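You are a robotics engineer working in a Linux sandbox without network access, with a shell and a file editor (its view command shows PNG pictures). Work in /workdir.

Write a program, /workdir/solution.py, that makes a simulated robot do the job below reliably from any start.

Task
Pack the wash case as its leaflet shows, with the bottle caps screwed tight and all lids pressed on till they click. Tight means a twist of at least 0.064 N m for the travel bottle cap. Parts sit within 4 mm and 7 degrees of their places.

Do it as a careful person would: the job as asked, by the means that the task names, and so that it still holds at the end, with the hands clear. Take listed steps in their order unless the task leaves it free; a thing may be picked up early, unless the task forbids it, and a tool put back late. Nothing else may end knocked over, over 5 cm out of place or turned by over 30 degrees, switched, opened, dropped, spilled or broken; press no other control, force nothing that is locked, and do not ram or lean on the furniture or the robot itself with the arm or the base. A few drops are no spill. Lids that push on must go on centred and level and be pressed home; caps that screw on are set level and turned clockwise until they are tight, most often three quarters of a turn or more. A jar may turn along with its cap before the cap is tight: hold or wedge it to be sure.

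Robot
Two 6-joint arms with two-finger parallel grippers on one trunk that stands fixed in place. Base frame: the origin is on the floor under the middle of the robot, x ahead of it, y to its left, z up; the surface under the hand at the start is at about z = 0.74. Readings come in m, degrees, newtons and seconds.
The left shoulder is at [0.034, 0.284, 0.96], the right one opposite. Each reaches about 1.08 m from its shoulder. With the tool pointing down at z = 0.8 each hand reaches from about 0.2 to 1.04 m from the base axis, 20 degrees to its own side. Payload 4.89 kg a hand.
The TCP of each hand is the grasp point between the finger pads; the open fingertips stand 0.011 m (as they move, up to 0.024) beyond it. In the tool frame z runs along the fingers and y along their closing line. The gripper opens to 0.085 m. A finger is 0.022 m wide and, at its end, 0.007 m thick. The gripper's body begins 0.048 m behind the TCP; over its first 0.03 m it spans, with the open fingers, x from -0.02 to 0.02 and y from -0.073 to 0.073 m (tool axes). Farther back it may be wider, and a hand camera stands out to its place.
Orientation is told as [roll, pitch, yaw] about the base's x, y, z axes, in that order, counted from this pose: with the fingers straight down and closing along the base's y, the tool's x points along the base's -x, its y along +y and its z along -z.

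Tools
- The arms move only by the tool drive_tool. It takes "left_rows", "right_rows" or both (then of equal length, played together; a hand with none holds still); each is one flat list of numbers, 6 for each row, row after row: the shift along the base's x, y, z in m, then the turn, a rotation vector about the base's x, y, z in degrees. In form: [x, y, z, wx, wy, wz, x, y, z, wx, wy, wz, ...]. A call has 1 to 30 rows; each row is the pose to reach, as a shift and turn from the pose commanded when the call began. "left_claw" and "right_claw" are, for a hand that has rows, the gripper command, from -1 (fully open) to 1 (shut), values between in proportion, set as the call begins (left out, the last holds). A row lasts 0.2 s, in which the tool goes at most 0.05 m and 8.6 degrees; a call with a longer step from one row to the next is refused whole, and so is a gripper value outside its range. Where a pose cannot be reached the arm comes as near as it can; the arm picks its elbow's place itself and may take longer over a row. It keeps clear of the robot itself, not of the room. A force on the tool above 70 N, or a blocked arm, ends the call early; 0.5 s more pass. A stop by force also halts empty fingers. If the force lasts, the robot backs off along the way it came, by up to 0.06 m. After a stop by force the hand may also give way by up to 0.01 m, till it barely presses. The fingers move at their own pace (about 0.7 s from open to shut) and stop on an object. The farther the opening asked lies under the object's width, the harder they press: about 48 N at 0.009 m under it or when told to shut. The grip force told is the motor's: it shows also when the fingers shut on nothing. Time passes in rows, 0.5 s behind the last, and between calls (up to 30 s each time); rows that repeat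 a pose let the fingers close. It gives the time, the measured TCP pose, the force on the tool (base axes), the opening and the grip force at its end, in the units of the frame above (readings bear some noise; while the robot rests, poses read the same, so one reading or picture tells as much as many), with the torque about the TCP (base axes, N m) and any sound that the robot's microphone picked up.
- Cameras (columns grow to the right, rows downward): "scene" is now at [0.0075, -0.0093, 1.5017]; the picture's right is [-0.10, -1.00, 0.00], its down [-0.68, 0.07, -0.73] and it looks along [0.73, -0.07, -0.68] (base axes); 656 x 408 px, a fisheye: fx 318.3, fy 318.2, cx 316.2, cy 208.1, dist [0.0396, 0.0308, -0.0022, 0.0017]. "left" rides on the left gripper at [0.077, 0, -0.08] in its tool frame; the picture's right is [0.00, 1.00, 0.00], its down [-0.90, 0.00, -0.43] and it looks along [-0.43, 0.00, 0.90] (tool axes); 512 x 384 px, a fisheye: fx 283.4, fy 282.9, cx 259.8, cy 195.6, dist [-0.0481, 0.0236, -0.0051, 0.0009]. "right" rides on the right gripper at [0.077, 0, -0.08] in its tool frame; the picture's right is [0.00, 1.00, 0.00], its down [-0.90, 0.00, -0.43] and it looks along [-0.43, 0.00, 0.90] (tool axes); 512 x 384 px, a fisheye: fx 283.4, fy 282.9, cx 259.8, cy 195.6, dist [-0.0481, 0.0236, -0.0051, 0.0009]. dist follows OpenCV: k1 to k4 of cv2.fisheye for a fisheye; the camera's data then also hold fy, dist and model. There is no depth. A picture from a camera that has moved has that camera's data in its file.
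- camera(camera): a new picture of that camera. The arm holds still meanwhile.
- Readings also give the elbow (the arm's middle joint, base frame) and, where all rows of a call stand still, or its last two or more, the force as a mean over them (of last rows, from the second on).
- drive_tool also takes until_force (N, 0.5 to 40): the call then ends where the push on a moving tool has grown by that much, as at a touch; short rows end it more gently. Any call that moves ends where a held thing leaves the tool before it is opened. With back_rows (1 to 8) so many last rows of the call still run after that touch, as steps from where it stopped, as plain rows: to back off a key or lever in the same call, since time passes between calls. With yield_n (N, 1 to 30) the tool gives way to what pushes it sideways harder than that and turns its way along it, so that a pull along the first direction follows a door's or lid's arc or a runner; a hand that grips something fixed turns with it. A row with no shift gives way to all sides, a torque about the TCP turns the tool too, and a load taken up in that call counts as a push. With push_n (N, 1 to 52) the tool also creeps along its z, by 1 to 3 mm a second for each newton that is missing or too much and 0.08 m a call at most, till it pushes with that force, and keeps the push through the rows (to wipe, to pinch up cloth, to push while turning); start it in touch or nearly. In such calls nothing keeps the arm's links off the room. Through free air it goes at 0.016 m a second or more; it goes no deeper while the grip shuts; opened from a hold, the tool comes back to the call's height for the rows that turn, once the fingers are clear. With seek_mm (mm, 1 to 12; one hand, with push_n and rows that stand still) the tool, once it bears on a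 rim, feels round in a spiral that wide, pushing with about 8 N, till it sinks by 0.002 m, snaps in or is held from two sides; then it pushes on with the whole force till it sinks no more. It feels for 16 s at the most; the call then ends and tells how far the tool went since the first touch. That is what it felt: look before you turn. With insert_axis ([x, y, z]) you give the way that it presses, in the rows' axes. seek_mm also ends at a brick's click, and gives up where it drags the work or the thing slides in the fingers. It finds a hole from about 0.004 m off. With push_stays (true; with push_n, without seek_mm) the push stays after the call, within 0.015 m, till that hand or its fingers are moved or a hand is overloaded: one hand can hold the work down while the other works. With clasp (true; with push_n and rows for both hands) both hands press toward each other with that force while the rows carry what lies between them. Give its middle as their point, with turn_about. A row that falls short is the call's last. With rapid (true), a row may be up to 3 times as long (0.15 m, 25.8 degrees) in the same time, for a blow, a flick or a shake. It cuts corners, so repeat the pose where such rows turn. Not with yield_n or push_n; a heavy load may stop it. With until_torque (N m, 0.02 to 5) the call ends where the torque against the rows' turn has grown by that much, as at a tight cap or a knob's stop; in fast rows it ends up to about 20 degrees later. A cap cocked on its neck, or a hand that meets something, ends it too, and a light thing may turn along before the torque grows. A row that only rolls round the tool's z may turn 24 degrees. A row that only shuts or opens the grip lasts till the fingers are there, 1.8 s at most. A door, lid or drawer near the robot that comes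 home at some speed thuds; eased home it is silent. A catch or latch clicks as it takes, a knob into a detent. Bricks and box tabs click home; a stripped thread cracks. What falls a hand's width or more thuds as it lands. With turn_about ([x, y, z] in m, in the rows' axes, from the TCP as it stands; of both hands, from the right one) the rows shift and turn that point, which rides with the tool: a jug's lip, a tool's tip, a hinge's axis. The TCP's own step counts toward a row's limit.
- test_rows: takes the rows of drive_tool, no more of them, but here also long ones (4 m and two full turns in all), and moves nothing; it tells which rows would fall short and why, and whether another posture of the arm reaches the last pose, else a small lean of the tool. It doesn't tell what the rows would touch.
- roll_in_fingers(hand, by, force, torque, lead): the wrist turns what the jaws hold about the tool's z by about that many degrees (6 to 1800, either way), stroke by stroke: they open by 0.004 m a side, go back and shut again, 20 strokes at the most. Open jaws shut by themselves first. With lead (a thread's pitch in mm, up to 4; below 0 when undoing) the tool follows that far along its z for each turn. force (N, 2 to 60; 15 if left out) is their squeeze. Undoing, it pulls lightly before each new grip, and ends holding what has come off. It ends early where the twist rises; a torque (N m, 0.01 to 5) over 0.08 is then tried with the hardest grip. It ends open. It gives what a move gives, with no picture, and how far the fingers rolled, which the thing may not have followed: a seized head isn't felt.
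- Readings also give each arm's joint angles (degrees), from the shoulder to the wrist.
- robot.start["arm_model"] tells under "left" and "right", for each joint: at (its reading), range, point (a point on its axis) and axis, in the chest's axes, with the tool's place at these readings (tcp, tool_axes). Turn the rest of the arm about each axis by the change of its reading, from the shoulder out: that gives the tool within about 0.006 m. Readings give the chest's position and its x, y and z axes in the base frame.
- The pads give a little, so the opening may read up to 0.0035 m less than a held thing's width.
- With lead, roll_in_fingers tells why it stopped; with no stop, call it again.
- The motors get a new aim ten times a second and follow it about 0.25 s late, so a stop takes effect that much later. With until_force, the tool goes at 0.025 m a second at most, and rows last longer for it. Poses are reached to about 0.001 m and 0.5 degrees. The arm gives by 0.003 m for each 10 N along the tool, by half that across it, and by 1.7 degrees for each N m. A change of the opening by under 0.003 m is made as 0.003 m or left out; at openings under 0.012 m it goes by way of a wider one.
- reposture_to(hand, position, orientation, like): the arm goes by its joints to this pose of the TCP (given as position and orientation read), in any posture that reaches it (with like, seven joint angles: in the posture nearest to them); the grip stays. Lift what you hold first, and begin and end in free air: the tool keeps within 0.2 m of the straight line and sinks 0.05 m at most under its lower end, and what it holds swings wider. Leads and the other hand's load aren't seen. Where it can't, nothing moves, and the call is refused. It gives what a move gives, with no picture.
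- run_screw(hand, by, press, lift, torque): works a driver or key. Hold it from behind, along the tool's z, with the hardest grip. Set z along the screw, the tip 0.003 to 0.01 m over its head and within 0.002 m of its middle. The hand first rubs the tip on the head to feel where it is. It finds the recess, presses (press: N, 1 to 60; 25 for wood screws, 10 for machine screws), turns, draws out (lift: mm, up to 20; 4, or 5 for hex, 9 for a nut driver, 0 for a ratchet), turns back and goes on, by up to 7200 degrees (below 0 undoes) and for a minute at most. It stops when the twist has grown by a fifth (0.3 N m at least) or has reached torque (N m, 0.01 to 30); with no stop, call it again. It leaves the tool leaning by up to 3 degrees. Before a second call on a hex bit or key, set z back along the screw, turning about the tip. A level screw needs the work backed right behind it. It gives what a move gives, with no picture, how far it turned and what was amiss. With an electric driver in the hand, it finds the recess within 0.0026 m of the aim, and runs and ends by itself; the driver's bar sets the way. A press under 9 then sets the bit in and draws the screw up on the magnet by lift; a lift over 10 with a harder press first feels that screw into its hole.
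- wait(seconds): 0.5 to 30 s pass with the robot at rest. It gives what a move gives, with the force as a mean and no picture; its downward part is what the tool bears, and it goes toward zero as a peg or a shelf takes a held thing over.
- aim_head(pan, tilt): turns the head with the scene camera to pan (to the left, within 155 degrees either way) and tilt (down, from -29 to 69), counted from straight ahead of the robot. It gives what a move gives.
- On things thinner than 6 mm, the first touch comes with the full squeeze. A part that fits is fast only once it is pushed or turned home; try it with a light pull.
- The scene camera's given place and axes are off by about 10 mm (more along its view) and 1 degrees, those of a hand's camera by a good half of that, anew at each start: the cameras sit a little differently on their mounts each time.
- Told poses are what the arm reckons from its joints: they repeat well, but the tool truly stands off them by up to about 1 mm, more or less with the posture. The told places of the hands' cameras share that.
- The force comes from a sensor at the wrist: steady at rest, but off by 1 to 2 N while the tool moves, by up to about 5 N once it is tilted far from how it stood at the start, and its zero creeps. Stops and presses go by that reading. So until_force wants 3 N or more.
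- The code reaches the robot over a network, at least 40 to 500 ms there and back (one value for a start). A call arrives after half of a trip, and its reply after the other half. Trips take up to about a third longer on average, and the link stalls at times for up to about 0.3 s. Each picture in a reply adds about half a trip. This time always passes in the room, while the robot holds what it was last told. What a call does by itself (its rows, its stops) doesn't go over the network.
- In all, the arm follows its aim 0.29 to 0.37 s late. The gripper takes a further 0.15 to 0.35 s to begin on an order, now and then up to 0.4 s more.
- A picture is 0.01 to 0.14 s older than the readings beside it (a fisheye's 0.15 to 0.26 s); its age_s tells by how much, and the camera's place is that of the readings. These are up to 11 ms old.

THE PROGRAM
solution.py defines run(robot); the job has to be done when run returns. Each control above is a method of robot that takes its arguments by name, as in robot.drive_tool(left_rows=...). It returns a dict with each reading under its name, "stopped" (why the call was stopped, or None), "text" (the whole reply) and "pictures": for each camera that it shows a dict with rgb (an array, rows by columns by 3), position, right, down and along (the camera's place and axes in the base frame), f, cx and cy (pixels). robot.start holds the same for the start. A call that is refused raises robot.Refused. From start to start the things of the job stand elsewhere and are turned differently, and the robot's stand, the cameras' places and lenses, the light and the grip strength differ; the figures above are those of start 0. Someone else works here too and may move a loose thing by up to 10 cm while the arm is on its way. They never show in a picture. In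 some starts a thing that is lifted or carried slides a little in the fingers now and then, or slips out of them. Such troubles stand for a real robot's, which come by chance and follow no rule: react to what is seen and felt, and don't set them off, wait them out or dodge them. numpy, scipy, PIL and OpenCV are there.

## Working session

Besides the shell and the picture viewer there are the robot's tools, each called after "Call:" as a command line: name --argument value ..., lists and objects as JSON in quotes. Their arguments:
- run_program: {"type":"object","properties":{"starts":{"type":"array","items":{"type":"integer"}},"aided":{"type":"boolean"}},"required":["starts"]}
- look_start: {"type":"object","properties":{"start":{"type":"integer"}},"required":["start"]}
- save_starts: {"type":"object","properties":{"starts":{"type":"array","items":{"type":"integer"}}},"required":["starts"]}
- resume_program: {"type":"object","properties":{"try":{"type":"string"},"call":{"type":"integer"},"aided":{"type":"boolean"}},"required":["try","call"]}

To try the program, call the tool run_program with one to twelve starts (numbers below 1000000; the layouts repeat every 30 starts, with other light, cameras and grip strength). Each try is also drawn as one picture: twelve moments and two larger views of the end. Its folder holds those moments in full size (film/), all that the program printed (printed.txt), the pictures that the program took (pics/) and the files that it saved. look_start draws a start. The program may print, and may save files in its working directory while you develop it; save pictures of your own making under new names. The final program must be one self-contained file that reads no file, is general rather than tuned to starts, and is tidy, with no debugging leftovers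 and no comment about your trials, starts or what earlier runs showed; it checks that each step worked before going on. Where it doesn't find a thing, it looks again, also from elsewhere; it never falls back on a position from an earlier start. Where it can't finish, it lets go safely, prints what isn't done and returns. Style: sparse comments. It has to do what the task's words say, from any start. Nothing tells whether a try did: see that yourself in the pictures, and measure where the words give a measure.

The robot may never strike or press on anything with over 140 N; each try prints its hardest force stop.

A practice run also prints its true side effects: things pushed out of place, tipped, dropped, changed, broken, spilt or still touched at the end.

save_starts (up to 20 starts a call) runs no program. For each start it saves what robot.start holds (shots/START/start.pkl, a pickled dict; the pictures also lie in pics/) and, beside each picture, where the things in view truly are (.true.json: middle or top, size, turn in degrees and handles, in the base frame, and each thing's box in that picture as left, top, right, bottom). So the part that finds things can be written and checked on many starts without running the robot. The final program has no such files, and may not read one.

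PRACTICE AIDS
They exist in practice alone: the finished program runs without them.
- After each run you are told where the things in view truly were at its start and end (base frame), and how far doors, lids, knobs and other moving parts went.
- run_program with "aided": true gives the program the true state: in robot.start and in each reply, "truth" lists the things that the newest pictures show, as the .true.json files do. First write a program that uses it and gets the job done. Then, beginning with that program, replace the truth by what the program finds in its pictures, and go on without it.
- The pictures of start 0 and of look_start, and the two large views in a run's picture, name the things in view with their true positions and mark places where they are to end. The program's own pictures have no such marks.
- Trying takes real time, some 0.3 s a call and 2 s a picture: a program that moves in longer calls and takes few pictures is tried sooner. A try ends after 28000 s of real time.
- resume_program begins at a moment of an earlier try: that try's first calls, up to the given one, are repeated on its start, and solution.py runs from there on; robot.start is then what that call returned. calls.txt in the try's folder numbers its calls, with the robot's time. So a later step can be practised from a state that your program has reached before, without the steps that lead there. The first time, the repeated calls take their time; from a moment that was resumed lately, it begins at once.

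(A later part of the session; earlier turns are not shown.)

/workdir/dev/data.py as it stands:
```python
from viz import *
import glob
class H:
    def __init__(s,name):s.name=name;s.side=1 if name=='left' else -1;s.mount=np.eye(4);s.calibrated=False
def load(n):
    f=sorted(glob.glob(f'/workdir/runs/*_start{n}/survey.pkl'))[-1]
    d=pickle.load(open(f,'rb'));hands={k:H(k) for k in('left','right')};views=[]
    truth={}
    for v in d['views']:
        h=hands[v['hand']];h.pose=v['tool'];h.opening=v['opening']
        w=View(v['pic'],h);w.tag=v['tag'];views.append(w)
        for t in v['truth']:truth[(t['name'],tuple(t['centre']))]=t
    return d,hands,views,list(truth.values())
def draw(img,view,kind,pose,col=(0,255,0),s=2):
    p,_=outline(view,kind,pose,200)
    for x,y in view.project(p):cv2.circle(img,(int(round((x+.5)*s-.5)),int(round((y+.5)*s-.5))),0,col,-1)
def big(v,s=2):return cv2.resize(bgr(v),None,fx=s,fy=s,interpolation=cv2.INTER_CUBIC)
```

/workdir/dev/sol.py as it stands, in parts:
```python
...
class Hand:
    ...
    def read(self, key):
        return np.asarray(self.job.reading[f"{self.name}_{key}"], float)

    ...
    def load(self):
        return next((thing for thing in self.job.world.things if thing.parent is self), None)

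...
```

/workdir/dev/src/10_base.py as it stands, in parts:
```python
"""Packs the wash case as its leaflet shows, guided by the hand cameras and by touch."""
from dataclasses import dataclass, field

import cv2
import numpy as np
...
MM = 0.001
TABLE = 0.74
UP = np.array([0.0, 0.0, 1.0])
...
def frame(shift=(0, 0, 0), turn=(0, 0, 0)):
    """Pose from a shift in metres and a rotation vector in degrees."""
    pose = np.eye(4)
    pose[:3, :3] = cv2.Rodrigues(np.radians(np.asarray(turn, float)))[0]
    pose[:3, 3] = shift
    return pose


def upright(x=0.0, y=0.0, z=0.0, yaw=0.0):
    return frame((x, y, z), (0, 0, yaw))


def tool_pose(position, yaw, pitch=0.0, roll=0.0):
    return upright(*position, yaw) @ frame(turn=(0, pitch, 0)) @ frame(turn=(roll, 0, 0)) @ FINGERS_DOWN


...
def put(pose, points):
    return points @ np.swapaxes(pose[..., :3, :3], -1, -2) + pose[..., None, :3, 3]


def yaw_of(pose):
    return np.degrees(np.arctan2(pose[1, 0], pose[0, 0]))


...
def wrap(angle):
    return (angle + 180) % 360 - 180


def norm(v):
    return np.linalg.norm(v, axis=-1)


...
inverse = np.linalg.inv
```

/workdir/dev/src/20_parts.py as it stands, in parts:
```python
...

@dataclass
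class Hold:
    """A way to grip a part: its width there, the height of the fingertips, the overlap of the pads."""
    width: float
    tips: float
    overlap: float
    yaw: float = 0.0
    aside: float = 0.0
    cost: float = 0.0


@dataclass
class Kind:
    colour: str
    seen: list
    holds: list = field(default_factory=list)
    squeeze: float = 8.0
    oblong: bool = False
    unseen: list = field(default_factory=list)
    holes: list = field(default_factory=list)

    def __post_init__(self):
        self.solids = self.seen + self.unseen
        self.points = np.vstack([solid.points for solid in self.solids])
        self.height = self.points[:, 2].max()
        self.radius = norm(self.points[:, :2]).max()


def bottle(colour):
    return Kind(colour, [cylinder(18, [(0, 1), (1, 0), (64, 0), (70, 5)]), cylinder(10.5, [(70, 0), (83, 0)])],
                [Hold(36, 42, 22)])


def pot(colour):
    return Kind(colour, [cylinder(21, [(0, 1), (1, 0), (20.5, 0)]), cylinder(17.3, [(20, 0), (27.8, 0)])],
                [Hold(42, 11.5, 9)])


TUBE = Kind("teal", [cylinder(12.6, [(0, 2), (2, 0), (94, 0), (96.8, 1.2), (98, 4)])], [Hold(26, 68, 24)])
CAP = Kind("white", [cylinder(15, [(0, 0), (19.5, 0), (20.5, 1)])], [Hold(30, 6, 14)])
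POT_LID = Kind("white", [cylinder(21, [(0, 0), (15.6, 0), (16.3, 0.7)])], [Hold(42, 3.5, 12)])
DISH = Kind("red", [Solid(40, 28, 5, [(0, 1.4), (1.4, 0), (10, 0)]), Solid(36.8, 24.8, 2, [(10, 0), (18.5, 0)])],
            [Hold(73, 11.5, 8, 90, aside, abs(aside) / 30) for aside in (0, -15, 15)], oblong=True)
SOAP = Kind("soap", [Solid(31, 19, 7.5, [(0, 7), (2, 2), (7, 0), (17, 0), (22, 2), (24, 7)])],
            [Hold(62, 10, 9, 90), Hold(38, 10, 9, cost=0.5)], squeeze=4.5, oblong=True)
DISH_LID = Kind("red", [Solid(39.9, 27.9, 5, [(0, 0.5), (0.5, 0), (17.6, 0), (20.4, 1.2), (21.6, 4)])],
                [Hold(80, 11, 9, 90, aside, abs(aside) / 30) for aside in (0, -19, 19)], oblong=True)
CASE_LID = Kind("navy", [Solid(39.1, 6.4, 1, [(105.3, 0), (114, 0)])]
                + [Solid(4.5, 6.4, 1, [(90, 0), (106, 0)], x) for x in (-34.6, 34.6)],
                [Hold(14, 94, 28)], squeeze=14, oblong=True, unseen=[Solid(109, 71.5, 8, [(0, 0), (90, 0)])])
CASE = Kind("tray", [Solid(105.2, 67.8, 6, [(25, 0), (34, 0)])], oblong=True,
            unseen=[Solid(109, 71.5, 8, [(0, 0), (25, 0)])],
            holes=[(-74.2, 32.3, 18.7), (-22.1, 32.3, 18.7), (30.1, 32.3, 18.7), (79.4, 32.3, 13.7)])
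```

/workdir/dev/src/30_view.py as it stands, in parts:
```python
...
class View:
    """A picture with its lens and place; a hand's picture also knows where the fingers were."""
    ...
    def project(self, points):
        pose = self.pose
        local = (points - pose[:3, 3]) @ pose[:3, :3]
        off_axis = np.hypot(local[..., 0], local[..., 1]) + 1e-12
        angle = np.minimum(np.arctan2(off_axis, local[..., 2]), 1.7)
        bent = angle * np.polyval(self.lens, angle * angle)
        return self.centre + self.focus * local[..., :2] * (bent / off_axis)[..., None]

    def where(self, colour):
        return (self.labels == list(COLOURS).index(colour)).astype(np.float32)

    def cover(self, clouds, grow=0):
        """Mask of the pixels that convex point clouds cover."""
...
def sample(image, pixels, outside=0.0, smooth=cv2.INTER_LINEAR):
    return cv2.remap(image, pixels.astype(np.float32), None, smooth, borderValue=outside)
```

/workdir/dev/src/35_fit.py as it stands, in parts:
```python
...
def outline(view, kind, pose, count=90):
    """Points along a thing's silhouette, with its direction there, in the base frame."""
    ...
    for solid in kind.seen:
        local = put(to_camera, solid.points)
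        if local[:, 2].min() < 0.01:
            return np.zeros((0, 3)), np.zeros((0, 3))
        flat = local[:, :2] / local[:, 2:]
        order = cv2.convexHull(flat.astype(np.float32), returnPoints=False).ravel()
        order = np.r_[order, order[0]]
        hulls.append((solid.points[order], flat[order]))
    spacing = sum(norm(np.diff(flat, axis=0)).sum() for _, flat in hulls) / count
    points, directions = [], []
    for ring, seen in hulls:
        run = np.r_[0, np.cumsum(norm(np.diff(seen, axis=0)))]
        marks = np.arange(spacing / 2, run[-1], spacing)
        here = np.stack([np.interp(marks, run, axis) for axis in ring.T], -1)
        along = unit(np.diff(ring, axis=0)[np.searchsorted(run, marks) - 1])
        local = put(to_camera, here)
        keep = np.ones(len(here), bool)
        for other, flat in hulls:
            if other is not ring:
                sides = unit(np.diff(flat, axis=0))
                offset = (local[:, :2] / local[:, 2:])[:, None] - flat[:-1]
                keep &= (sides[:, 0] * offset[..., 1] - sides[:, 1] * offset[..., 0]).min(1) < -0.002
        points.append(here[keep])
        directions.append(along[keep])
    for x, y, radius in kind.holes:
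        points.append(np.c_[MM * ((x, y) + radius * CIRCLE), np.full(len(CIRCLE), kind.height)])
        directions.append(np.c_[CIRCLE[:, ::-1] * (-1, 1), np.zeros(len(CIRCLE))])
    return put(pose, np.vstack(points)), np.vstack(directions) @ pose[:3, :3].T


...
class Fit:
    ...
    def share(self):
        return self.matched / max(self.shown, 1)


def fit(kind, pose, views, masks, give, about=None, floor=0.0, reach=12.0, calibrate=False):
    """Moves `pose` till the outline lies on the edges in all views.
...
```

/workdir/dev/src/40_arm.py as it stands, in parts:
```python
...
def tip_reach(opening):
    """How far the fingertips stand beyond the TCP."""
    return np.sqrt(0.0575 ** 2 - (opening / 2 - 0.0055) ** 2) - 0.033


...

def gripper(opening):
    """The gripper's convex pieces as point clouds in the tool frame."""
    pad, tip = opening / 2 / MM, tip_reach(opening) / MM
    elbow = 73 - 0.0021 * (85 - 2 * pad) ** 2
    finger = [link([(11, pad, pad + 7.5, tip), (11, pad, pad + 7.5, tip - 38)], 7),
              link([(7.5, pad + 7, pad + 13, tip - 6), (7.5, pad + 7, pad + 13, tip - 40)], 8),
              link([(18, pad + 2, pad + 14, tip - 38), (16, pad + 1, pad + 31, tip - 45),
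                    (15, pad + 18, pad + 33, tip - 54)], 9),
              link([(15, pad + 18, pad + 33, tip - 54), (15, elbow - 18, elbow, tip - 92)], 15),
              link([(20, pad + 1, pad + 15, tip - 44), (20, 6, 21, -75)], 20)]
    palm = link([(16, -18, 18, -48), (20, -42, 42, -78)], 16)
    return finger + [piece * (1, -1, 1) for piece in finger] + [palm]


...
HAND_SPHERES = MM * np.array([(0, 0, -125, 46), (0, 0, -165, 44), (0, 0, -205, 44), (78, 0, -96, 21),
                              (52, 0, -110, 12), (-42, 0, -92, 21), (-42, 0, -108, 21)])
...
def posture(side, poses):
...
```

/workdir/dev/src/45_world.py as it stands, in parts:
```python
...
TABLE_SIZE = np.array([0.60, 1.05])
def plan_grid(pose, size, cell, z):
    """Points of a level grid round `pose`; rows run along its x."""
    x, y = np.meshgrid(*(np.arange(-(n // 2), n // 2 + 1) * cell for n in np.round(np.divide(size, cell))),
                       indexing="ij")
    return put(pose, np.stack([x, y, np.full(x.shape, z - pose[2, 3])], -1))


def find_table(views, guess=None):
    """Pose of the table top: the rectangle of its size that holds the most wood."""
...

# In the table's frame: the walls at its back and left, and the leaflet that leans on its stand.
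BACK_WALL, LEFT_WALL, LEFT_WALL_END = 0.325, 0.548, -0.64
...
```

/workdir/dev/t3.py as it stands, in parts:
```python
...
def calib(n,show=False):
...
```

```bash
cd /workdir/dev; ls -d ../runs/01[0-5]*; for r in 011 012; do echo == $r; grep -v "wash case\|conditioner" ../runs/${r}_start0/printed.txt | cut -c1-150 | awk 'NR%2==1 || /open|grip|push/' | head -44; done; grep -A1 "^turn" ../runs/011_start0/printed.txt | grep "wash case" | sed -n '1p;$p'
```

```text
../runs/010_start0
../runs/011_start0
../runs/012_start0
../runs/013_start0
../runs/014_start0
../runs/015_start0
== 011
open t 70.4 left [0.8172, -0.0365, 0.8442] [0.0, 0.4, -179.1] F [-0.1, -0.4, -0.5] T [0.04, -0.03, 0.0] w 0.0395 0.1 []
 t 80.5 left [0.8181, -0.0357, 0.8446] [0.0, 0.0, 140.1] F [-0.1, -0.3, 0.3] T [0.02, 0.0, -0.02] w 0.0395 0.1 []
grip t 82.7 left [0.8181, -0.0357, 0.8447] [0.0, 0.0, 140.1] F [-0.1, -0.1, 0.5] T [0.01, 0.0, -0.02] w 0.03 33.9 []
push t 84.4 left [0.8182, -0.0363, 0.844] [0.0, 0.2, 140.1] F [-2.4, 0.3, 15.1] T [0.04, 0.12, -0.02] w 0.03 33.4 []
      travel bottle cap [0.819, -0.036, 0.832] -127.0 1 [0.821, 0.842]
      travel bottle cap [0.819, -0.036, 0.831] -157.0 1 [0.821, 0.842]
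      travel bottle cap [0.818, -0.036, 0.831] 173.0 0 [0.821, 0.841]
      travel bottle cap [0.818, -0.036, 0.831] 143.0 0 [0.821, 0.841]
      travel bottle cap [0.819, -0.036, 0.831] 113.0 0 [0.821, 0.841]
      travel bottle cap [0.819, -0.036, 0.83] 83.0 0 [0.82, 0.841]
      travel bottle cap [0.819, -0.036, 0.83] 54.0 1 [0.82, 0.841]
      travel bottle cap [0.819, -0.036, 0.83] 23.0 1 [0.82, 0.84]
      travel bottle cap [0.819, -0.036, 0.83] -6.0 0 [0.82, 0.84]
      travel bottle cap [0.819, -0.036, 0.829] -37.0 0 [0.819, 0.84]
      travel bottle cap [0.819, -0.036, 0.829] -66.0 0 [0.819, 0.839]
open t 103.0 left [0.818, -0.0365, 0.8404] [-0.2, 0.1, -160.2] F [0.0, 0.0, 0.4] T [-0.01, -0.01, -0.01] w 0.04 0.1 []
      travel bottle cap [0.818, -0.036, 0.83] -66.0 0 [0.82, 0.84]
      travel bottle cap [0.818, -0.036, 0.83] -66.0 0 [0.82, 0.84]
grip t 114.8 left [0.8172, -0.0356, 0.8404] [0.0, -0.3, 140.0] F [-0.7, -0.4, 0.2] T [0.05, -0.12, -0.05] w 0.03 28.7 []
push t 116.5 left [0.8176, -0.036, 0.84] [0.0, -0.1, 140.0] F [-2.7, 0.6, 14.8] T [0.07, 0.0, -0.04] w 0.03 29.1 []
turn t 118.3 left [0.8179, -0.0362, 0.8392] [-0.1, 0.0, 110.1] F [-1.1, -0.4, 12.7] T [-0.06, 0.05, -0.01] w 0.03 29.1 []
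turn t 120.1 left [0.8177, -0.0358, 0.8387] [-0.3, 0.1, 80.1] F [-0.2, -0.3, 16.1] T [0.0, 0.14, -0.01] w 0.0297 28.8 []
turn t 121.7 left [0.8178, -0.036, 0.8384] [-0.5, -0.2, 50.2] F [0.0, -0.4, 13.4] T [-0.06, 0.12, -0.01] w 0.0297 29.0 []
turn t 123.3 left [0.8179, -0.0363, 0.8382] [-0.4, -0.4, 20.2] F [0.5, -1.3, 15.3] T [0.09, 0.11, 0.0] w 0.0297 29.1 []
turn t 124.9 left [0.818, -0.0362, 0.8381] [-0.1, -0.6, -9.6] F [-0.5, -1.9, 15.7] T [0.06, 0.03, 0.03] w 0.0297 29.2 []
turn t 126.5 left [0.8182, -0.0363, 0.8379] [-0.2, -0.4, -39.6] F [-1.3, -1.9, 15.7] T [0.14, 0.08, 0.03] w 0.0297 29.5 []
turn t 128.1 left [0.8177, -0.0362, 0.8379] [0.1, -0.6, -69.8] F [-1.9, -0.8, 15.7] T [0.01, 0.14, 0.05] w 0.0297 29.0 []
turn t 129.6 left [0.8173, -0.0366, 0.8378] [0.2, -0.3, -99.7] F [-2.2, -1.2, 15.0] T [-0.1, 0.23, 0.08] w 0.0297 28.6 []
turn t 131.2 left [0.817, -0.0365, 0.8378] [0.1, -0.2, -129.7] F [-3.0, -0.7, 15.6] T [-0.06, 0.22, 0.06] w 0.0297 28.6 []
turn t 132.8 left [0.8171, -0.0361, 0.8378] [0.2, -0.1, -159.7] F [-3.0, -0.2, 15.5] T [0.1, 0.13, 0.04] w 0.0297 28.6 []
open t 135.5 left [0.8175, -0.0362, 0.8371] [0.1, -0.1, -159.8] F [0.2, 0.2, 0.0] T [-0.04, 0.03, -0.01] w 0.0395 0.1 []
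== 012
gripped t 10.2 left [0.8806, 0.1661, 0.8267] [-0.1, -0.3, 0.0] F [0.5, -0.3, 0.4] T [0.01, 0.06, 0.0] w 0.0255 18.2 []
touch dz -3.2 t 22.4 left [0.8167, -0.085, 0.8318] [0.1, 0.0, -89.9] F [0.0, -0.2, 3.8] T [0.07, 0.09, 0.0] w 0.0255 18.0 []
      toothbrush tube [0.817, -0.084, 0.794] -80.0 0 [0.745, 0.843]
gripped t 35.1 left [0.6292, 0.1492, 0.7749] [-0.1, -0.1, -0.1] F [0.0, 0.0, 0.8] T [-0.01, 0.0, -0.01] w 0.042 20.6 []
lifted t 37.0 left [0.6291, 0.1491, 0.9398] [0.0, 0.0, -0.1] F [0.3, -0.2, 0.0] T [0.01, 0.04, -0.01] w 0.042 20.4 []
      night cream pot [0.755, 0.014, 0.786] 4.0 2 [0.771, 0.801]
      night cream pot [0.755, 0.014, 0.779] 5.0 0 [0.765, 0.793]
      night cream pot [0.753, 0.013, 0.786] 4.0 2 [0.771, 0.801]
      night cream pot [0.753, 0.013, 0.779] 4.0 0 [0.765, 0.793]
gripped t 68.2 left [0.6515, -0.0018, 0.766] [0.0, 0.3, -0.1] F [0.6, -0.1, 0.4] T [0.01, 0.07, -0.02] w 0.042 20.0 []
      cream pot lid [0.65, -0.001, 0.922] 0.0 0 [0.914, 0.93]
touch dz 4.3 t 76.8 left [0.7572, 0.0132, 0.8167] [0.0, 0.0, -0.1] F [0.1, -0.3, 1.0] T [0.02, 0.0, -0.01] w 0.042 19.6 ["stopped in row 8 (left hand)
      cream pot lid [0.757, 0.013, 0.799] 0.0 10 [0.788, 0.81]
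touch dz 1.9 t 81.2 left [0.755, 0.0131, 0.8143] [0.0, 0.0, -0.1] F [-0.4, -0.7, 1.1] T [0.08, -0.02, -0.02] w 0.042 19.8 ["stopped in row 9 (left han
      cream pot lid [0.754, 0.013, 0.797] 0.0 1 [0.788, 0.805]
touch dz 1.6 t 85.6 left [0.7548, 0.0136, 0.814] [0.0, 0.0, -0.1] F [-0.4, -0.3, 1.3] T [0.02, 0.03, 0.0] w 0.042 19.7 ["stopped in row 9 (left hand):
      cream pot lid [0.754, 0.014, 0.796] 0.0 1 [0.788, 0.805]
touch dz 1.3 t 90.1 left [0.7529, 0.013, 0.8137] [0.0, 0.0, 0.4] F [0.8, -0.7, 1.5] T [0.08, 0.08, -0.01] w 0.042 19.8 ["stopped in row 9 (left hand):
      cream pot lid [0.752, 0.013, 0.796] 1.0 0 [0.788, 0.804]
touch dz 1.3 t 94.5 left [0.7521, 0.0139, 0.8137] [0.0, 0.0, -0.1] F [0.3, -0.1, 1.5] T [-0.03, 0.08, -0.02] w 0.042 19.3 ["stopped in row 9 (left han
      cream pot lid [0.752, 0.014, 0.796] 0.0 0 [0.788, 0.804]
touch dz 1.5 t 98.9 left [0.7516, 0.0136, 0.8139] [0.0, 0.0, -0.1] F [0.7, -0.4, 1.1] T [0.02, 0.01, -0.01] w 0.042 19.7 ["stopped in row 9 (left hand
      cream pot lid [0.751, 0.014, 0.796] 0.0 0 [0.788, 0.804]
touch dz 3.7 t 103.1 left [0.7505, 0.0136, 0.8161] [0.0, 0.0, -0.1] F [-0.2, -0.2, 1.1] T [0.02, -0.05, -0.02] w 0.042 19.5 ["stopped in row 8 (left h
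      cream pot lid [0.75, 0.014, 0.799] 0.0 7 [0.788, 0.809]
touch dz 3.4 t 107.3 left [0.7549, 0.0134, 0.8158] [0.0, 0.0, -0.1] F [0.4, -0.2, 0.4] T [0.02, 0.04, 0.0] w 0.042 19.9 ["stopped in row 8 (left hand)
      cream pot lid [0.755, 0.014, 0.799] 0.0 8 [0.788, 0.81]
push 8 t 109.0 left [0.7542, 0.0132, 0.8128] [0.0, -0.1, -0.1] F [-1.0, 0.4, 7.8] T [0.01, 0.01, 0.0] w 0.042 20.1 []
      cream pot lid [0.754, 0.013, 0.796] 0.0 1 [0.788, 0.804]
push 12 t 110.8 left [0.7543, 0.0129, 0.8126] [-0.1, -0.1, -0.1] F [-2.3, 0.8, 11.2] T [0.0, 0.03, 0.01] w 0.042 20.6 []
      cream pot lid [0.754, 0.013, 0.796] 0.0 0 [0.788, 0.804]
push 16 t 112.6 left [0.7545, 0.013, 0.8092] [-0.1, -0.2, -0.1] F [0.0, 0.3, 12.9] T [0.03, 0.04, 0.0] w 0.042 20.2 []
      cream pot lid [0.754, 0.013, 0.796] 1.0 0 [0.788, 0.804]
push 20 t 114.4 left [0.7548, 0.0129, 0.8069] [0.0, -0.3, -0.1] F [-1.8, 1.7, 19.8] T [0.03, 0.07, 0.01] w 0.042 19.8 []
      cream pot lid [0.754, 0.013, 0.796] 1.0 0 [0.788, 0.804]
push 25 t 116.2 left [0.7548, 0.0129, 0.8068] [0.0, -0.3, -0.1] F [-3.1, 2.3, 23.8] T [0.04, 0.11, 0.01] w 0.042 19.9 []
      cream pot lid [0.754, 0.013, 0.796] 1.0 0 [0.788, 0.804]
push 30 t 118.0 left [0.7549, 0.0129, 0.8066] [-0.1, -0.4, -0.2] F [-5.1, 1.1, 31.1] T [0.07, 0.15, 0.0] w 0.042 19.8 []
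      cream pot lid [0.754, 0.013, 0.796] 1.0 0 [0.788, 0.804]
push 35 t 119.7 left [0.7545, 0.0127, 0.7961] [0.0, -0.2, -0.1] F [-4.4, 0.2, 30.0] T [0.15, 0.23, 0.01] w 0.0417 20.0 []
      cream pot lid [0.753, 0.013, 0.796] 3.0 0 [0.788, 0.804]
push 40 t 121.5 left [0.7545, 0.0127, 0.796] [0.0, -0.2, -0.1] F [-7.0, 1.6, 39.5] T [0.2, 0.33, -0.01] w 0.0417 20.1 []
      cream pot lid [0.753, 0.013, 0.796] 3.0 0 [0.788, 0.804]
      night cream pot [0.754, 0.013, 0.779] 8.0 0 [0.765, 0.793]
      wash case [0.788, -0.004, 0.757] -94.0 0 [0.74, 0.774]
      wash case [0.788, -0.004, 0.757] -94.0 0 [0.74, 0.774]
```

```bash
cd /workdir/dev; sed -n '/^class B/,$p' lib0.py | head -60; tail -9 e12.py; grep -n "push_n" ../runs/011_start0/calls.txt | tail -2 | cut -c1-300; tail -3 ../runs/011_start0/calls.txt | cut -c1-300
```

```text
class B:
    def __init__(s,robot):
        s.r=robot; s.last=robot.start if 'left_position' in robot.start else robot.wait(seconds=.5); s.n=0
        s.p={h:np.array(s.last[h+'_position']) for h in('left','right')}
        s.R={h:ori(s.last[h+'_orientation']) for h in('left','right')}
    def sync(s,h):
        s.p[h]=np.array(s.last[h+'_position']); s.R[h]=ori(s.last[h+'_orientation'])
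    def show(s,h,tag=''):
        l=s.last
        print(tag,'t',l['time_s'],h,l[h+'_position'],l[h+'_orientation'],'F',l[h+'_contact_force'],'T',l[h+'_ft_torque'],'w',l[h+'_grip_width'],l[h+'_grasp_force'],[x[:60] for x in l['text'].split('\n') if not x.startswith(('left_','right_','chest','head','time','left joints','right joints'))])
    def move(s,h,p=None,R=None,claw=None,v=0.04,w=8,hold=0,**kw):
        p=s.p[h] if p is None else np.array(p,float); R=s.R[h] if R is None else R
        d=p-s.p[h]; r=rv(R@s.R[h].T)
        n=max(1,int(np.ceil(max(np.linalg.norm(d)/v,np.linalg.norm(r)/w))))
        if n+hold>30:
            s.move(h,s.p[h]+d/2,Rot.from_rotvec(r/2,degrees=True).as_matrix()@s.R[h],claw,v,w,0,**kw)
            if s.last['stopped']: return s.last
            return s.move(h,p,R,claw,v,w,hold,**kw)
        rows=[np.r_[d,r]*min(1,(i+1)/n) for i in range(n+hold)]
        a={h+'_rows':[float(x) for x in np.ravel(rows)]}
        if claw is not None: a[h+'_claw']=float(claw)
        s.last=s.r.drive_tool(**a,**kw)
        s.p[h]=p; s.R[h]=R
        if s.last['stopped'] or kw: s.sync(h)
        return s.last
    def pic(s,c,name):
        r=s.r.camera(camera=c)
        pickle.dump(r,open(name+'.pkl','wb'))
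        cv2.imwrite(name+'.png',r['pictures'][c]['rgb'][::-1,::-1,::-1])
        return r
    def grip(s,h,w,hold=4):
        return s.move(h,claw=float(np.clip(1-2*w/.085,-1,1)),hold=hold)
    def truth(s,*names,cam='scene',near=None):
        r=s.r.camera(camera=cam)
        for t in r['truth']:
            if any(n in t['name'] for n in names) and (near is None or np.hypot(*np.subtract(t['centre'][:2],near))<.06): print('     ',*[v for k,v in t.items() if k not in('size','box')])
        return r['truth']
    def extra(s):
        print('   TEXT',[l for l in s.last['text'].split('\n') if not l.startswith(('left_','right_','chest','head','time'))])
def casept(x,y,c=(.7845,-.006,-90.3)):
    a=np.radians(c[2]);return np.array([c[0]+np.cos(a)*x-np.sin(a)*y,c[1]+np.sin(a)*x+np.cos(a)*y])
        b.move(h,[*xy,.95])
    b.move(h,[.6,.05,.85],pose(0,-20),claw=1);b.move(h,[.6,.05,.77]);err('near')
    for k in range(9):b.move(h,b.p[h]-[0,0,.002]);err('press')
    b.move(h,[.6,.05,.77]);err('up')
    b.move(h,[.6,.05,.76],until_force=4,v=.001);b.show(h)
    try:b.move(h,hold=6,push_n=30,insert_axis=[0,0,-1]);b.show(h)
    except Exception as e:print(e)
    b.move(h,[.6,.05,.85]);b.show(h)
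    print(robot.camera(camera=h)['pictures'][h]['right'],robot.camera(camera=h)['pictures'][h]['position'])
104 133.0 s camera
105 135.5 s drive_tool
106 135.6 s camera
```

```bash
cd /workdir/dev; python3 - <<'E'
p='src/20_parts.py';s=open(p).read()
s=s.replace('''    """A way to grip a part: its width there, the height of the fingertips, the overlap of the pads."""
    width: float
    tips: float
    overlap: float
''','''    """A way to grip a part: its width there, the height of the fingertips, the way across it."""
    width: float
    tips: float
''')
for a,b in [("Hold(36, 42, 22)","Hold(36, 42)"),("Hold(42, 11.5, 9)","Hold(42, 11.5)"),("Hold(26, 68, 24)","Hold(25.5, 68)"),("Hold(30, 6, 14)","Hold(30, 6)"),("Hold(42, 3.5, 12)","Hold(42, 3.5)"),("Hold(73, 11.5, 8, 90","Hold(73.5, 11.5, 90"),("Hold(62, 10, 9, 90), Hold(38, 10, 9, cost","Hold(62, 10, 90), Hold(38, 10, cost"),("Hold(80, 11, 9, 90","Hold(80, 10, 90"),("Hold(14, 94, 28)","Hold(13.5, 94)")]:
    assert a in s,a
    s=s.replace(a,b)
s=s.replace('''        self.radius = norm(self.points[:, :2]).max()
''','''        self.radius = norm(self.points[:, :2]).max()

    def distance(self, points):
        return np.min([solid.distance(points) for solid in self.solids], axis=0)
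''')
s=s.rstrip('\n')+'''


@dataclass
class Seat:
    """Where a part's foot belongs on its host; how much higher it stands on the rim, and when just set in."""
    x: float
    y: float
    z: float
    rim: float
    loose: float = 0.0
    fasten: str = ""


# The leaflet's steps in their order: name, kind, host, seat.
PACKING = [
    ("shampoo bottle", bottle("pink"), "wash case", Seat(-74.2, 32.3, 8, 26)),
    ("shower gel bottle", bottle("green"), "wash case", Seat(-22.1, 32.3, 8, 26)),
    ("conditioner bottle", bottle("yellow"), "wash case", Seat(30.1, 32.3, 8, 26)),
    *[(f"{name} bottle's cap", CAP, f"{name} bottle", Seat(0, 0, 70, 13, 5, "screw"))
      for name in ("shampoo", "shower gel", "conditioner")],
    ("toothbrush tube", TUBE, "wash case", Seat(79.4, 32.3, 5, 29)),
    ("day cream pot", pot("orange"), "wash case", Seat(-74.2, -31.1, 25, 9)),
    ("night cream pot", pot("purple"), "wash case", Seat(-19.1, -31.1, 25, 9)),
    *[(f"{name} cream pot's lid", POT_LID, f"{name} cream pot", Seat(0, 0, 22, 6, 1, "press"))
      for name in ("day", "night")],
    ("soap dish", DISH, "wash case", Seat(54.1, -31.1, 26, 8)),
    ("soap", SOAP, "soap dish", Seat(0, 0, 5, 14, 4.5)),
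    ("soap dish lid", DISH_LID, "soap dish", Seat(0, 0, 12, 7, 1, "press")),
    ("wash case lid", CASE_LID, "wash case", Seat(0, 0, 24, 10, 1, "press")),
]
'''
open(p,'w').write(s)

p='src/10_base.py';s=open(p).read()
s=s.replace("from dataclasses import dataclass, field\n","from dataclasses import dataclass, field\nfrom functools import lru_cache\n")
open(p,'w').write(s)

p='src/40_arm.py';s=open(p).read()
s=s.replace("def gripper(opening):","@lru_cache(maxsize=None)\ndef gripper(opening):")
s=s.replace('''

@dataclass
class Posture:''','''

def hand_points(opening, load=None):
    """Middles and radii of spheres that stand for the hand and what it holds."""
    points = np.vstack(gripper(opening) + ([] if load is None else [load]) + [HAND_SPHERES[:, :3]])
    return points, np.r_[np.zeros(len(points) - len(HAND_SPHERES)), HAND_SPHERES[:, 3]]


def grasp(hold, turn, tilt):
    """The tool's pose in the frame of a part that it grips, tilted about the closing line."""
    off_middle = np.clip(tilt / 4, -6, 6)
    height = hold.tips + (11 - abs(off_middle)) * abs(np.sin(np.radians(tilt)))
    return (upright(0, hold.aside * MM, height * MM) @ tool_pose((0, 0, 0), hold.yaw + turn, tilt)
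            @ frame((off_middle * MM, 0, -tip_reach(hold.width * MM))))


@dataclass
class Posture:''')
open(p,'w').write(s)

p='src/35_fit.py';s=open(p).read()
s=s.replace("for _, flat in hulls) / count","for _, flat in hulls) / (3 * count)")
s=s.replace('''        directions.append(along[keep])
''','''        directions.append(along[keep])
    chosen = np.linspace(0, sum(map(len, points)), count, endpoint=False).astype(int)
    points, directions = [np.vstack(points)[chosen]], [np.vstack(directions)[chosen]]
''')
s=s.replace('''        return self.matched / max(self.shown, 1)
''','''        return self.matched / (self.shown + 5)

    @property
    def sure(self):
        return self.matched >= 28 and self.share >= 0.52

    @property
    def absent(self):
        return self.shown >= 45 and self.share < 0.25
''')
open(p,'w').write(s)

p='src/30_view.py';s=open(p).read()
s=s.replace('''    def where(self, colour):''','''    def remoteness(self, point):
        """The distance to a point, counted longer towards the picture's edge; infinite outside it."""
        half = np.array(self.labels.shape[::-1]) / 2
        offset = self.project(point) - half
        inside = (np.abs(offset) < half).all()
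        return norm(self.pose[:3, 3] - point) * (1 + (norm(offset) / 260) ** 2) if inside else np.inf

    def where(self, colour):''')
open(p,'w').write(s)
E
python3 - <<'E'
p='/workdir/dev/src/45_world.py';s=open(p).read()
s=s[:s.index("# In the table's frame")]+'''def find_leaflet(views, table):
    """Pose of the middle of the leaflet's lower edge: the foremost place of its size that hides the wood."""
    best = -np.inf
    for yaw in np.arange(-15, 16, 1.5):
        pose = table @ upright(0.19, 0, 0, yaw)
        grid = plan_grid(pose, (0.36, 0.64), 0.004, TABLE)
        wood = np.max([sample(view.where("wood"), view.project(grid)) for view in views], axis=0)
        score = -cv2.blur(wood, (103, 47)) - 0.004 * np.arange(len(grid))[:, None] / 4
        score = score[23:-23, 52:-52]
        if score.max() > best:
            at = np.unravel_index(score.argmax(), score.shape)
            best, found = score.max(), upright(*grid[23:, 52:][at], yaw_of(pose)) @ upright(-0.093)
    return found


# The walls in the table's frame, and the leaflet on its stand in its own.
BACK_WALL, LEFT_WALL, LEFT_WALL_END = 0.325, 0.548, -0.64
LEAFLET_SLOPE, LEAFLET_HEIGHT, LEAFLET_HALF_WIDTH, LEAFLET_DEPTH = 0.52, 0.27, 0.215, 0.195
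LEAFLET = np.array([(x, y, z) for z in np.linspace(0, LEAFLET_HEIGHT, 6) for x in (LEAFLET_SLOPE * z, LEAFLET_DEPTH)
                    for y in np.linspace(-LEAFLET_HALF_WIDTH, LEAFLET_HALF_WIDTH, 8)])

# How far a pose is expected to be off: along (mm) and round (degrees) the thing's own axes.
NEARLY = np.array([6, 6, 0, 0, 0, 8])
ROUGHLY = np.array([15, 15, 0, 0, 0, 8])
SEATED = np.array([0.7, 0.7, 0, 0, 0, 0.7])


class Thing:
    """A part on the table, in the case or in a hand; its pose is None while it is not known."""

    def __init__(self, name, kind, host=None, seat=None):
        self.name, self.kind, self.host, self.seat = name, kind, host, seat
        self.parent = self.local = self.last_seen = None
        self.seen_from = np.inf
        self.sought = self.done = False

    @property
    def pose(self):
        if self.parent is None:
            return self.local
        return None if self.parent.pose is None else self.parent.pose @ self.local

    def set(self, pose, parent=None):
        self.parent = parent
        self.local = inverse(parent.pose) @ pose if parent else pose

    def lose(self):
        self.last_seen = self.middle if self.pose is not None else self.last_seen
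        self.set(None)
        self.seen_from, self.sought = np.inf, False

    @property
    def middle(self):
        return put(self.pose, self.kind.seen[0].middle[None])[0]

    @property
    def home(self):
        return self.host.pose @ frame(MM * np.array([self.seat.x, self.seat.y, self.seat.z]))

    def stands_on(self, other):
        return isinstance(self.parent, Thing) and (self.parent is other or self.parent.stands_on(other))

    @property
    def floor(self):
        """The height under which the tray hides it."""
        return TABLE + CASE.height + 0.5 * MM if isinstance(self.parent, Thing) else 0.0

    def clouds(self):
        return [np.maximum(put(self.pose, solid.points), (-9, -9, self.floor)) for solid in self.kind.solids]


class World:
    def __init__(self, things):
        self.things = things
        self.table = self.leaflet = None

    def known(self):
        return [thing for thing in self.things if thing.pose is not None]

    def missing(self):
        return [thing for thing in self.things if thing.local is None]

    def standing(self):
        return [thing for thing in self.known() if not isinstance(thing.parent, Hand)]

    def skyline(self):
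        tops = [put(thing.pose, thing.kind.points)[:, 2].max() for thing in self.standing()]
        return max(tops + [TABLE + CASE_LID.height]) + 0.014

    def on_table(self, points, margin=0.0):
        return (np.abs(put(inverse(self.table), points)[..., :2]) < TABLE_SIZE / 2 - margin).all(-1)

    def room_gap(self, points):
        x, y, _ = np.moveaxis(put(inverse(self.table), points), -1, 0)
        walls = np.minimum(np.maximum(LEFT_WALL - y, LEFT_WALL_END - x), BACK_WALL - x)
        x, y, z = np.moveaxis(put(inverse(self.leaflet), points), -1, 0)
        face = (LEAFLET_SLOPE * z - x) / np.hypot(1, LEAFLET_SLOPE)
        return np.minimum(walls, np.max([face, np.abs(y) - LEAFLET_HALF_WIDTH, z - LEAFLET_HEIGHT], axis=0))

    def crowding(self, hand, poses, opening, load=None, ignore=None, margin=0.5 * MM):
        """A cost for each tool pose that grows as the arm nears things; infinite if out of reach or touching."""
        cost = np.full(len(poses), np.inf)
        arm = posture(hand.side, poses)
        index = np.flatnonzero(arm.reachable)
        local, radii = hand_points(opening, load)
        points = np.concatenate([put(poses[index], local), arm.joints[index]], 1)
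        radii = np.r_[radii, np.full(arm.joints.shape[1], 0.06)]
        room = (self.room_gap(points) - radii).min(1)
        lowest = points[..., 2] - radii
        fine = (room > 7 * MM) & (lowest.min(1) > TABLE + 1.5 * MM)
        index, points, room, lowest = index[fine], points[fine], room[fine], lowest[fine]
        total = (np.maximum(0.03 - room, 0) / 0.012) ** 2 + (np.maximum(28 - arm.bend[index], 0) / 14) ** 2
        total += (np.maximum(np.abs(arm.wrist[index]) - 140, 0) / 25) ** 2
        for thing in self.standing():
            if thing is not ignore:
                middle = put(thing.pose, UP[None] * thing.kind.height / 2)[0]
                reach = np.hypot(thing.kind.radius, thing.kind.height / 2) + 0.01
                rows, columns = np.nonzero(lowest < middle[2] + reach)
                near = norm(points[rows, columns] - middle) < reach + radii[columns]
                rows, columns = rows[near], columns[near]
                gaps = thing.kind.distance(put(inverse(thing.pose), points[rows, columns])) - radii[columns]
                gap = np.ones(len(index))
                np.minimum.at(gap, rows, gaps)
                total += np.where(gap > margin, (np.maximum(7 * MM - gap, 0) / (4 * MM)) ** 2, np.inf)
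        cost[index] = total
        return cost

    @staticmethod
    def fingers(view):
        pieces = [put(view.tool, piece) for piece in gripper(view.opening)] if view.hand else []
        return view.cover(pieces, 3 if view.hand and view.hand.calibrated else 14)

    def hidden(self, view, thing):
        """Mask of where the picture cannot show the thing's outline."""
        points = np.vstack(thing.clouds()[:len(thing.kind.seen)])[::7]
        rays = np.linspace(points, view.pose[:3, 3], 48)[1:]
        clouds = []
        for other in self.known():
            if other is not thing:
                in_front = not thing.stands_on(other) and other.kind.distance(put(inverse(other.pose), rays)).min() < 4 * MM
                if in_front or other.stands_on(thing) or other.kind.colour == thing.kind.colour:
                    clouds += other.clouds()
        return view.cover(clouds, 2) | self.fingers(view)

    def measure(self, thing, views, give, guess=None, **options):
        """Fits the thing to the views that show it best; its known pose stays as it is."""
        known = thing.local
        if guess is not None:
            thing.set(guess, thing.parent)
        pose, middle = thing.pose, thing.middle
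        views = [view for view in sorted(views, key=lambda view: view.remoteness(middle))[:4]
                 if view.remoteness(middle) < 1.2]
        masks = [self.hidden(view, thing) for view in views]
        thing.local = known
        if not views:
            return Fit(pose, 0, 0)
        give = give * np.array([1, 1, 1, 1, 1, thing.kind.oblong])
        return fit(thing.kind, pose, views, masks, give, floor=thing.floor, **options)

    def candidates(self, kind, views, count):
        """Upright poses on the table at which the kind's colour fills its shape, and little round it."""
        cell = 4 * MM if kind is CASE else 2.5 * MM
        clouds = [put(self.leaflet, LEAFLET)] + [cloud for thing in self.known() for cloud in thing.clouds()]
        frees = [1 - (view.cover(clouds, 1) | self.fingers(view)).astype(np.float32) for view in views]
        shape = kind.seen[0]
        layers = []
        for level in (0.9,) if kind.oblong else (-0.9, 0.9):
            grid = plan_grid(self.table, TABLE_SIZE, cell, TABLE + shape.middle[2] + shape.half_height * level)
            own = shown = 0
            for view, free in zip(views, frees):
                pixels = view.project(grid)
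                own, shown = own + sample(view.where(kind.colour) * free, pixels), shown + sample(free, pixels)
            layers.append((own, shown))
        size = 2 * (norm(shape.core) + shape.radius)
        best, yaws = np.zeros(grid.shape[:2]), np.zeros(grid.shape[:2])
        for yaw in range(0, 180, 6) if kind.oblong else (0,):
            depth = shape.distance(plan_grid(upright(yaw=-yaw), (size + 0.03,) * 2, cell, shape.middle[2]))
            score = 0
            for patch, weight in ((depth < 0, 1.0), ((depth > 5 * MM) & (depth < 14 * MM), -0.5)):
                for layer in layers:
                    own, shown = (cv2.filter2D(image, -1, patch / patch.sum(), borderType=cv2.BORDER_CONSTANT)
                                  for image in layer)
                    score = score + weight * own / (shown + 0.25) / len(layers)
            yaws[score > best] = yaw
            best = np.maximum(best, score)
        best *= self.on_table(grid, 0.4 * shape.radius)
        found = []
        while len(found) < count and best.max() > 0.2:
            at = np.unravel_index(best.argmax(), best.shape)
            found.append(upright(*grid[at][:2], TABLE, yaw_of(self.table) + yaws[at]))
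            best[norm(grid - grid[at]) < max(0.6 * size, 0.025)] = 0
        return found

    def search(self, views, things=None):
        """Looks for the missing things in the views, the large and plain ones first."""
        for thing in sorted(things or self.missing(), key=lambda t: (t.kind.colour == "white", -t.kind.radius)):
            guesses = self.candidates(thing.kind, views, 5 if thing.kind.colour == "white" else 3)
            if thing.kind is CASE:
                guesses += [guess @ upright(yaw=180) for guess in guesses]
            fits = [self.measure(thing, views, ROUGHLY, guess, reach=14 if thing.kind is CASE else 8)
                    for guess in guesses]
            fits = [found for found in fits if found.sure and self.plausible(thing, found.pose, views)]
            if fits:
                thing.set(max(fits, key=lambda found: found.share).pose)
                thing.seen_from = min(view.remoteness(thing.middle) for view in views)

    def plausible(self, thing, pose, views):
        """Whether the place is free, and whether a red part is hollow just if it should be."""
        middle = put(pose, thing.kind.seen[0].middle[None])
        if any(other.kind.distance(put(inverse(other.pose), middle))[0] < 3 * MM for other in self.standing()):
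            return False
        return thing.kind.colour != "red" or (hollowness(pose, views) > 0.25) == (thing.kind is DISH)

    def observe(self, view):
        """Checks the loose things that the view shows, and looks for those that are missing."""
        for thing in self.standing():
            remoteness = view.remoteness(thing.middle)
            if thing.parent is None and remoteness < 0.55:
                found = self.measure(thing, [view], NEARLY, reach=8)
                moved = norm(found.pose[:3, 3] - thing.pose[:3, 3]) > 4 * MM
                if found.sure and (moved or remoteness < max(thing.seen_from, 0.3)):
                    thing.set(found.pose)
                    thing.seen_from = remoteness
                elif found.absent:
                    thing.lose()
        self.search([view])


def hollowness(pose, views):
    """How much darker it is just inside the rim of a soap dish at this pose than on the rim."""
    view = min(views, key=lambda view: view.remoteness(pose[:3, 3]))
    rings = np.array([[(x, y, 18.5) for x in np.linspace(-28, 28, 15) for y in (inset - 24.8, 24.8 - inset)]
                      + [(x, y, 18.5) for y in np.linspace(-16, 16, 9) for x in (inset - 36.8, 36.8 - inset)]
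                      for inset in np.arange(0.5, 9)])
    light = sample(view.light, view.project(put(pose, MM * rings)))
    return np.percentile(light[:3].max(0) - light[3:].min(0), 40)
'''
open(p,'w').write(s)
E
./build.sh; cat > t9.py <<'E'
from t3 import *
def world():
    T={'wash case':Thing('wash case',CASE)}
    for name,kind,host,seat in PACKING:T[name]=Thing(name,kind,T[host],seat)
    return World(list(T.values()))
def tname(t):
    return 'travel bottle cap' if t.kind is CAP else 'cream pot lid' if t.kind is POT_LID else {'soap dish':'travel soap dish','soap':'guest soap'}.get(t.name,t.name)
def err(t,truth):
    u=min([u for u in truth if u['name']==tname(t)],key=lambda u:norm(t.pose[:2,3]-u['centre'][:2]))
    k=1 if t.kind is CASE else 2
    return norm(t.pose[:2,3]-u['centre'][:2])/MM,wrap(k*(yaw_of(t.pose)-u['yaw']))/k*t.kind.oblong
if __name__=='__main__':
  for n in (0,1,2,3,4,5,6,7,8,9,10,14):
    d,hands,views,truth,_=calib(n);t0=time.time()
    w=world();w.table=find_table(views,d['table']);w.leaflet=find_leaflet(views,w.table)
    P=pickle.load(open(f'/workdir/shots/{n}/start.pkl','rb'))['pictures'];l0=find_leaflet([View(p) for p in P.values()],d['table'])
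    L=inverse(w.table)@w.leaflet
    w.search(views)
    print(n,'leaflet',L[:2,3],round(yaw_of(L),1),'start',(l0-w.leaflet)[:2,3],round(yaw_of(l0)-yaw_of(w.leaflet)),'missing',[t.name for t in w.missing()],round(time.time()-t0,1))
    print('   ',' '.join('%.1f/%.1f'%err(t,truth) if t.kind.oblong else '%.1f'%err(t,truth)[0] for t in w.known()),'hollow',[round(float(hollowness(t.pose,views)),2) for t in w.known() if t.kind.colour=='red'])
    print('   ',' '.join('%.2f'%w.measure(t,views,NEARLY,reach=8).share for t in w.known()))
    for v in views:
        for t in w.known():
            if v.remoteness(t.middle)<.55:
                f=w.measure(t,[v],NEARLY,reach=8)
                if f.absent or (f.sure and norm(f.pose[:3,3]-t.pose[:3,3])>.004):print('      ',v.hand.name,v.tag,t.name,f.matched,f.shown,norm(f.pose[:3,3]-t.pose[:3,3]).round(4),v.remoteness(t.middle).round(2))
E
python3 t9.py
```

```text
Traceback (most recent call last):
  File "/workdir/dev/t9.py", line 14, in <module>
    d,hands,views,truth,_=calib(n);t0=time.time()
                          ~~~~~^^^
  File "/workdir/dev/t3.py", line 11, in calib
    c=w.candidates(CASE,V[:1],1,d['case'][:3,3])[0]
      ~~~~~~~~~~~~^^^^^^^^^^^^^^^^^^^^^^^^^^^^^^
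TypeError: World.candidates() takes 4 positional arguments but 5 were given
```

```bash
cd /workdir/dev; sed -i "s/c=w.candidates(CASE,V\[:1\],1,d\['case'\]\[:3,3\])\[0\]/w.leaflet=find_leaflet(views,w.table);c=w.candidates(CASE,V[:1],1)[0]/" t3.py; python3 t9.py
```

```text
0 leaflet [0.097 0.008] 0.0 start [-0.012  0.002] 0 missing [] 7.0
    0.9/-0.2 1.0 0.3 0.7 1.1 0.7 1.4 1.3 0.7 2.0 0.9 1.4 0.2/-0.5 0.4/-0.3 1.2/1.2 1.0/-0.3 hollow [0.36, 0.01]
    0.87 0.89 0.92 0.79 0.97 0.93 0.93 0.87 0.83 0.85 0.92 0.88 0.70 0.79 0.75 0.93
1 leaflet [0.09  0.017] -3.0 start [ 0.001 -0.008] 2 missing ['soap dish'] 7.0
    0.6/0.5 2.0 0.3 0.7 0.5 0.4 0.8 1.4 1.6 1.4 1.4 0.5 1.4/0.1 1.3/0.5 1.5/0.5 hollow [0.0]
    0.85 0.91 0.80 0.78 0.93 0.91 0.90 0.85 0.80 0.85 0.89 0.87 0.75 0.90 0.97
2 leaflet [0.089 0.003] -1.5 start [ 0.002 -0.003] 2 missing [] 6.9
    0.6/0.2 0.7 1.1 0.3 0.3 0.2 1.0 0.9 0.5 1.2 1.3 0.4 1.3/-0.3 1.4/0.8 0.6/-0.3 1.4/0.2 hollow [0.32, 0.0]
    0.87 0.92 0.85 0.83 0.96 0.92 0.82 0.76 0.80 0.95 0.77 0.68 0.74 0.76 0.76 0.80
3 leaflet [ 0.097 -0.009] 3.0 start [ 0.022 -0.008] 0 missing ['soap dish'] 7.0
    0.3/-0.0 1.3 0.7 0.2 0.3 0.5 1.2 0.3 1.8 0.3 0.6 0.2 0.8/0.5 0.9/0.6 1.5/-0.1 hollow [0.01]
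    0.91 0.70 0.78 0.81 0.97 0.97 0.93 0.92 0.86 0.78 0.88 0.80 0.84 0.70 0.95
4 leaflet [ 0.093 -0.003] -3.0 start [-0.002 -0.003] 0 missing ['day cream pot'] 7.0
    0.4/0.3 1.5 1.8 1.6 1.9 1.9 0.4 0.8 1.1 0.9 1.5 0.6/-0.7 0.9/0.6 0.6/-0.0 0.6/0.4 hollow [0.47, 0.0]
    0.92 0.95 0.82 0.90 0.97 0.96 0.91 0.73 0.89 0.94 0.92 0.68 0.83 0.81 0.85
5 leaflet [0.097 0.008] 0.0 start [ 0.01  -0.002] 0 missing [] 7.1
    1.7/-0.1 0.6 1.9 1.3 1.2 0.6 1.2 1.0 0.8 1.2 1.8 2.4 0.8/0.6 0.5/-0.3 0.8/-0.4 1.7/-0.1 hollow [0.34, -0.01]
    0.80 0.65 0.70 0.78 0.79 0.69 0.64 0.77 0.77 0.76 0.72 0.70 0.82 0.72 0.68 0.97
       right calib night cream pot 85 90 0.0047 0.51
6 leaflet [ 0.09  -0.031] 1.5 start [ 0.012 -0.011] 0 missing ['soap dish'] 7.5
    0.4/-0.3 1.4 1.4 0.7 1.8 1.1 1.4 1.3 0.4 1.0 0.6 1.9 1.0/0.4 1.5/-0.4 1.4/1.1 hollow [-0.0]
    0.84 0.82 0.88 0.75 0.97 0.92 0.89 0.92 0.81 0.83 0.92 0.77 0.66 0.72 0.92
7 leaflet [ 0.076 -0.027] 7.5 start [ 0.014 -0.017] 1 missing ['soap dish'] 7.4
    1.0/-0.3 0.7 0.6 0.2 0.3 0.8 0.7 1.1 1.5 1.0 0.6 0.8 0.1/-0.6 1.4/0.0 1.0/-0.6 hollow [0.02]
    0.93 0.95 0.89 0.88 0.94 0.92 0.77 0.77 0.92 0.90 0.95 0.86 0.88 0.80 0.90
8 leaflet [ 0.078 -0.031] 1.5 start [-0.    -0.001] -1 missing ['soap dish lid'] 7.5
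    0.7/-0.0 0.5 1.3 0.2 0.7 0.1 0.6 0.2 1.3 0.7 1.0 1.4 0.0/0.0 1.2/0.5 1.5/-0.5 hollow [0.58]
    0.97 0.96 0.95 0.94 0.97 0.97 0.91 0.89 0.80 0.96 0.84 0.80 0.86 0.87 0.89
9 leaflet [0.102 0.022] -1.5 start [ 0.004 -0.005] 0 missing [] 7.4
    1.7/-0.2 0.4 0.7 1.0 0.6 0.8 0.9 0.3 0.8 1.3 1.2 1.5 1.5/0.7 1.6/0.5 2.5/-0.2 1.8/0.0 hollow [0.44, -0.0]
    0.84 0.85 0.75 0.86 0.89 0.82 0.67 0.87 0.87 0.76 0.92 0.77 0.77 0.63 0.85 0.97
10 leaflet [0.093 0.008] 0.0 start [0.04  0.006] 0 missing [] 8.1
    0.6/0.1 0.9 0.5 1.1 0.9 1.2 1.1 1.4 0.6 1.9 1.1 1.1 0.0/0.0 0.6/-0.2 2.0/-0.5 0.8/-0.4 hollow [0.31, 0.0]
    0.91 0.95 0.84 0.85 0.96 0.91 0.83 0.86 0.90 0.84 0.91 0.79 0.86 0.87 0.82 0.85
14 leaflet [0.06  0.053] -9.0 start [0.006 0.006] -2 missing [] 7.3
    1.6/-0.1 0.9 1.8 1.2 1.3 1.3 1.2 0.8 0.1 2.1 1.5 0.9 0.9/-0.2 1.1/0.3 2.4/0.5 1.0/-0.0 hollow [0.4, -0.0]
    0.73 0.84 0.67 0.67 0.95 0.94 0.84 0.85 0.78 0.94 0.87 0.87 0.67 0.72 0.74 0.94
```

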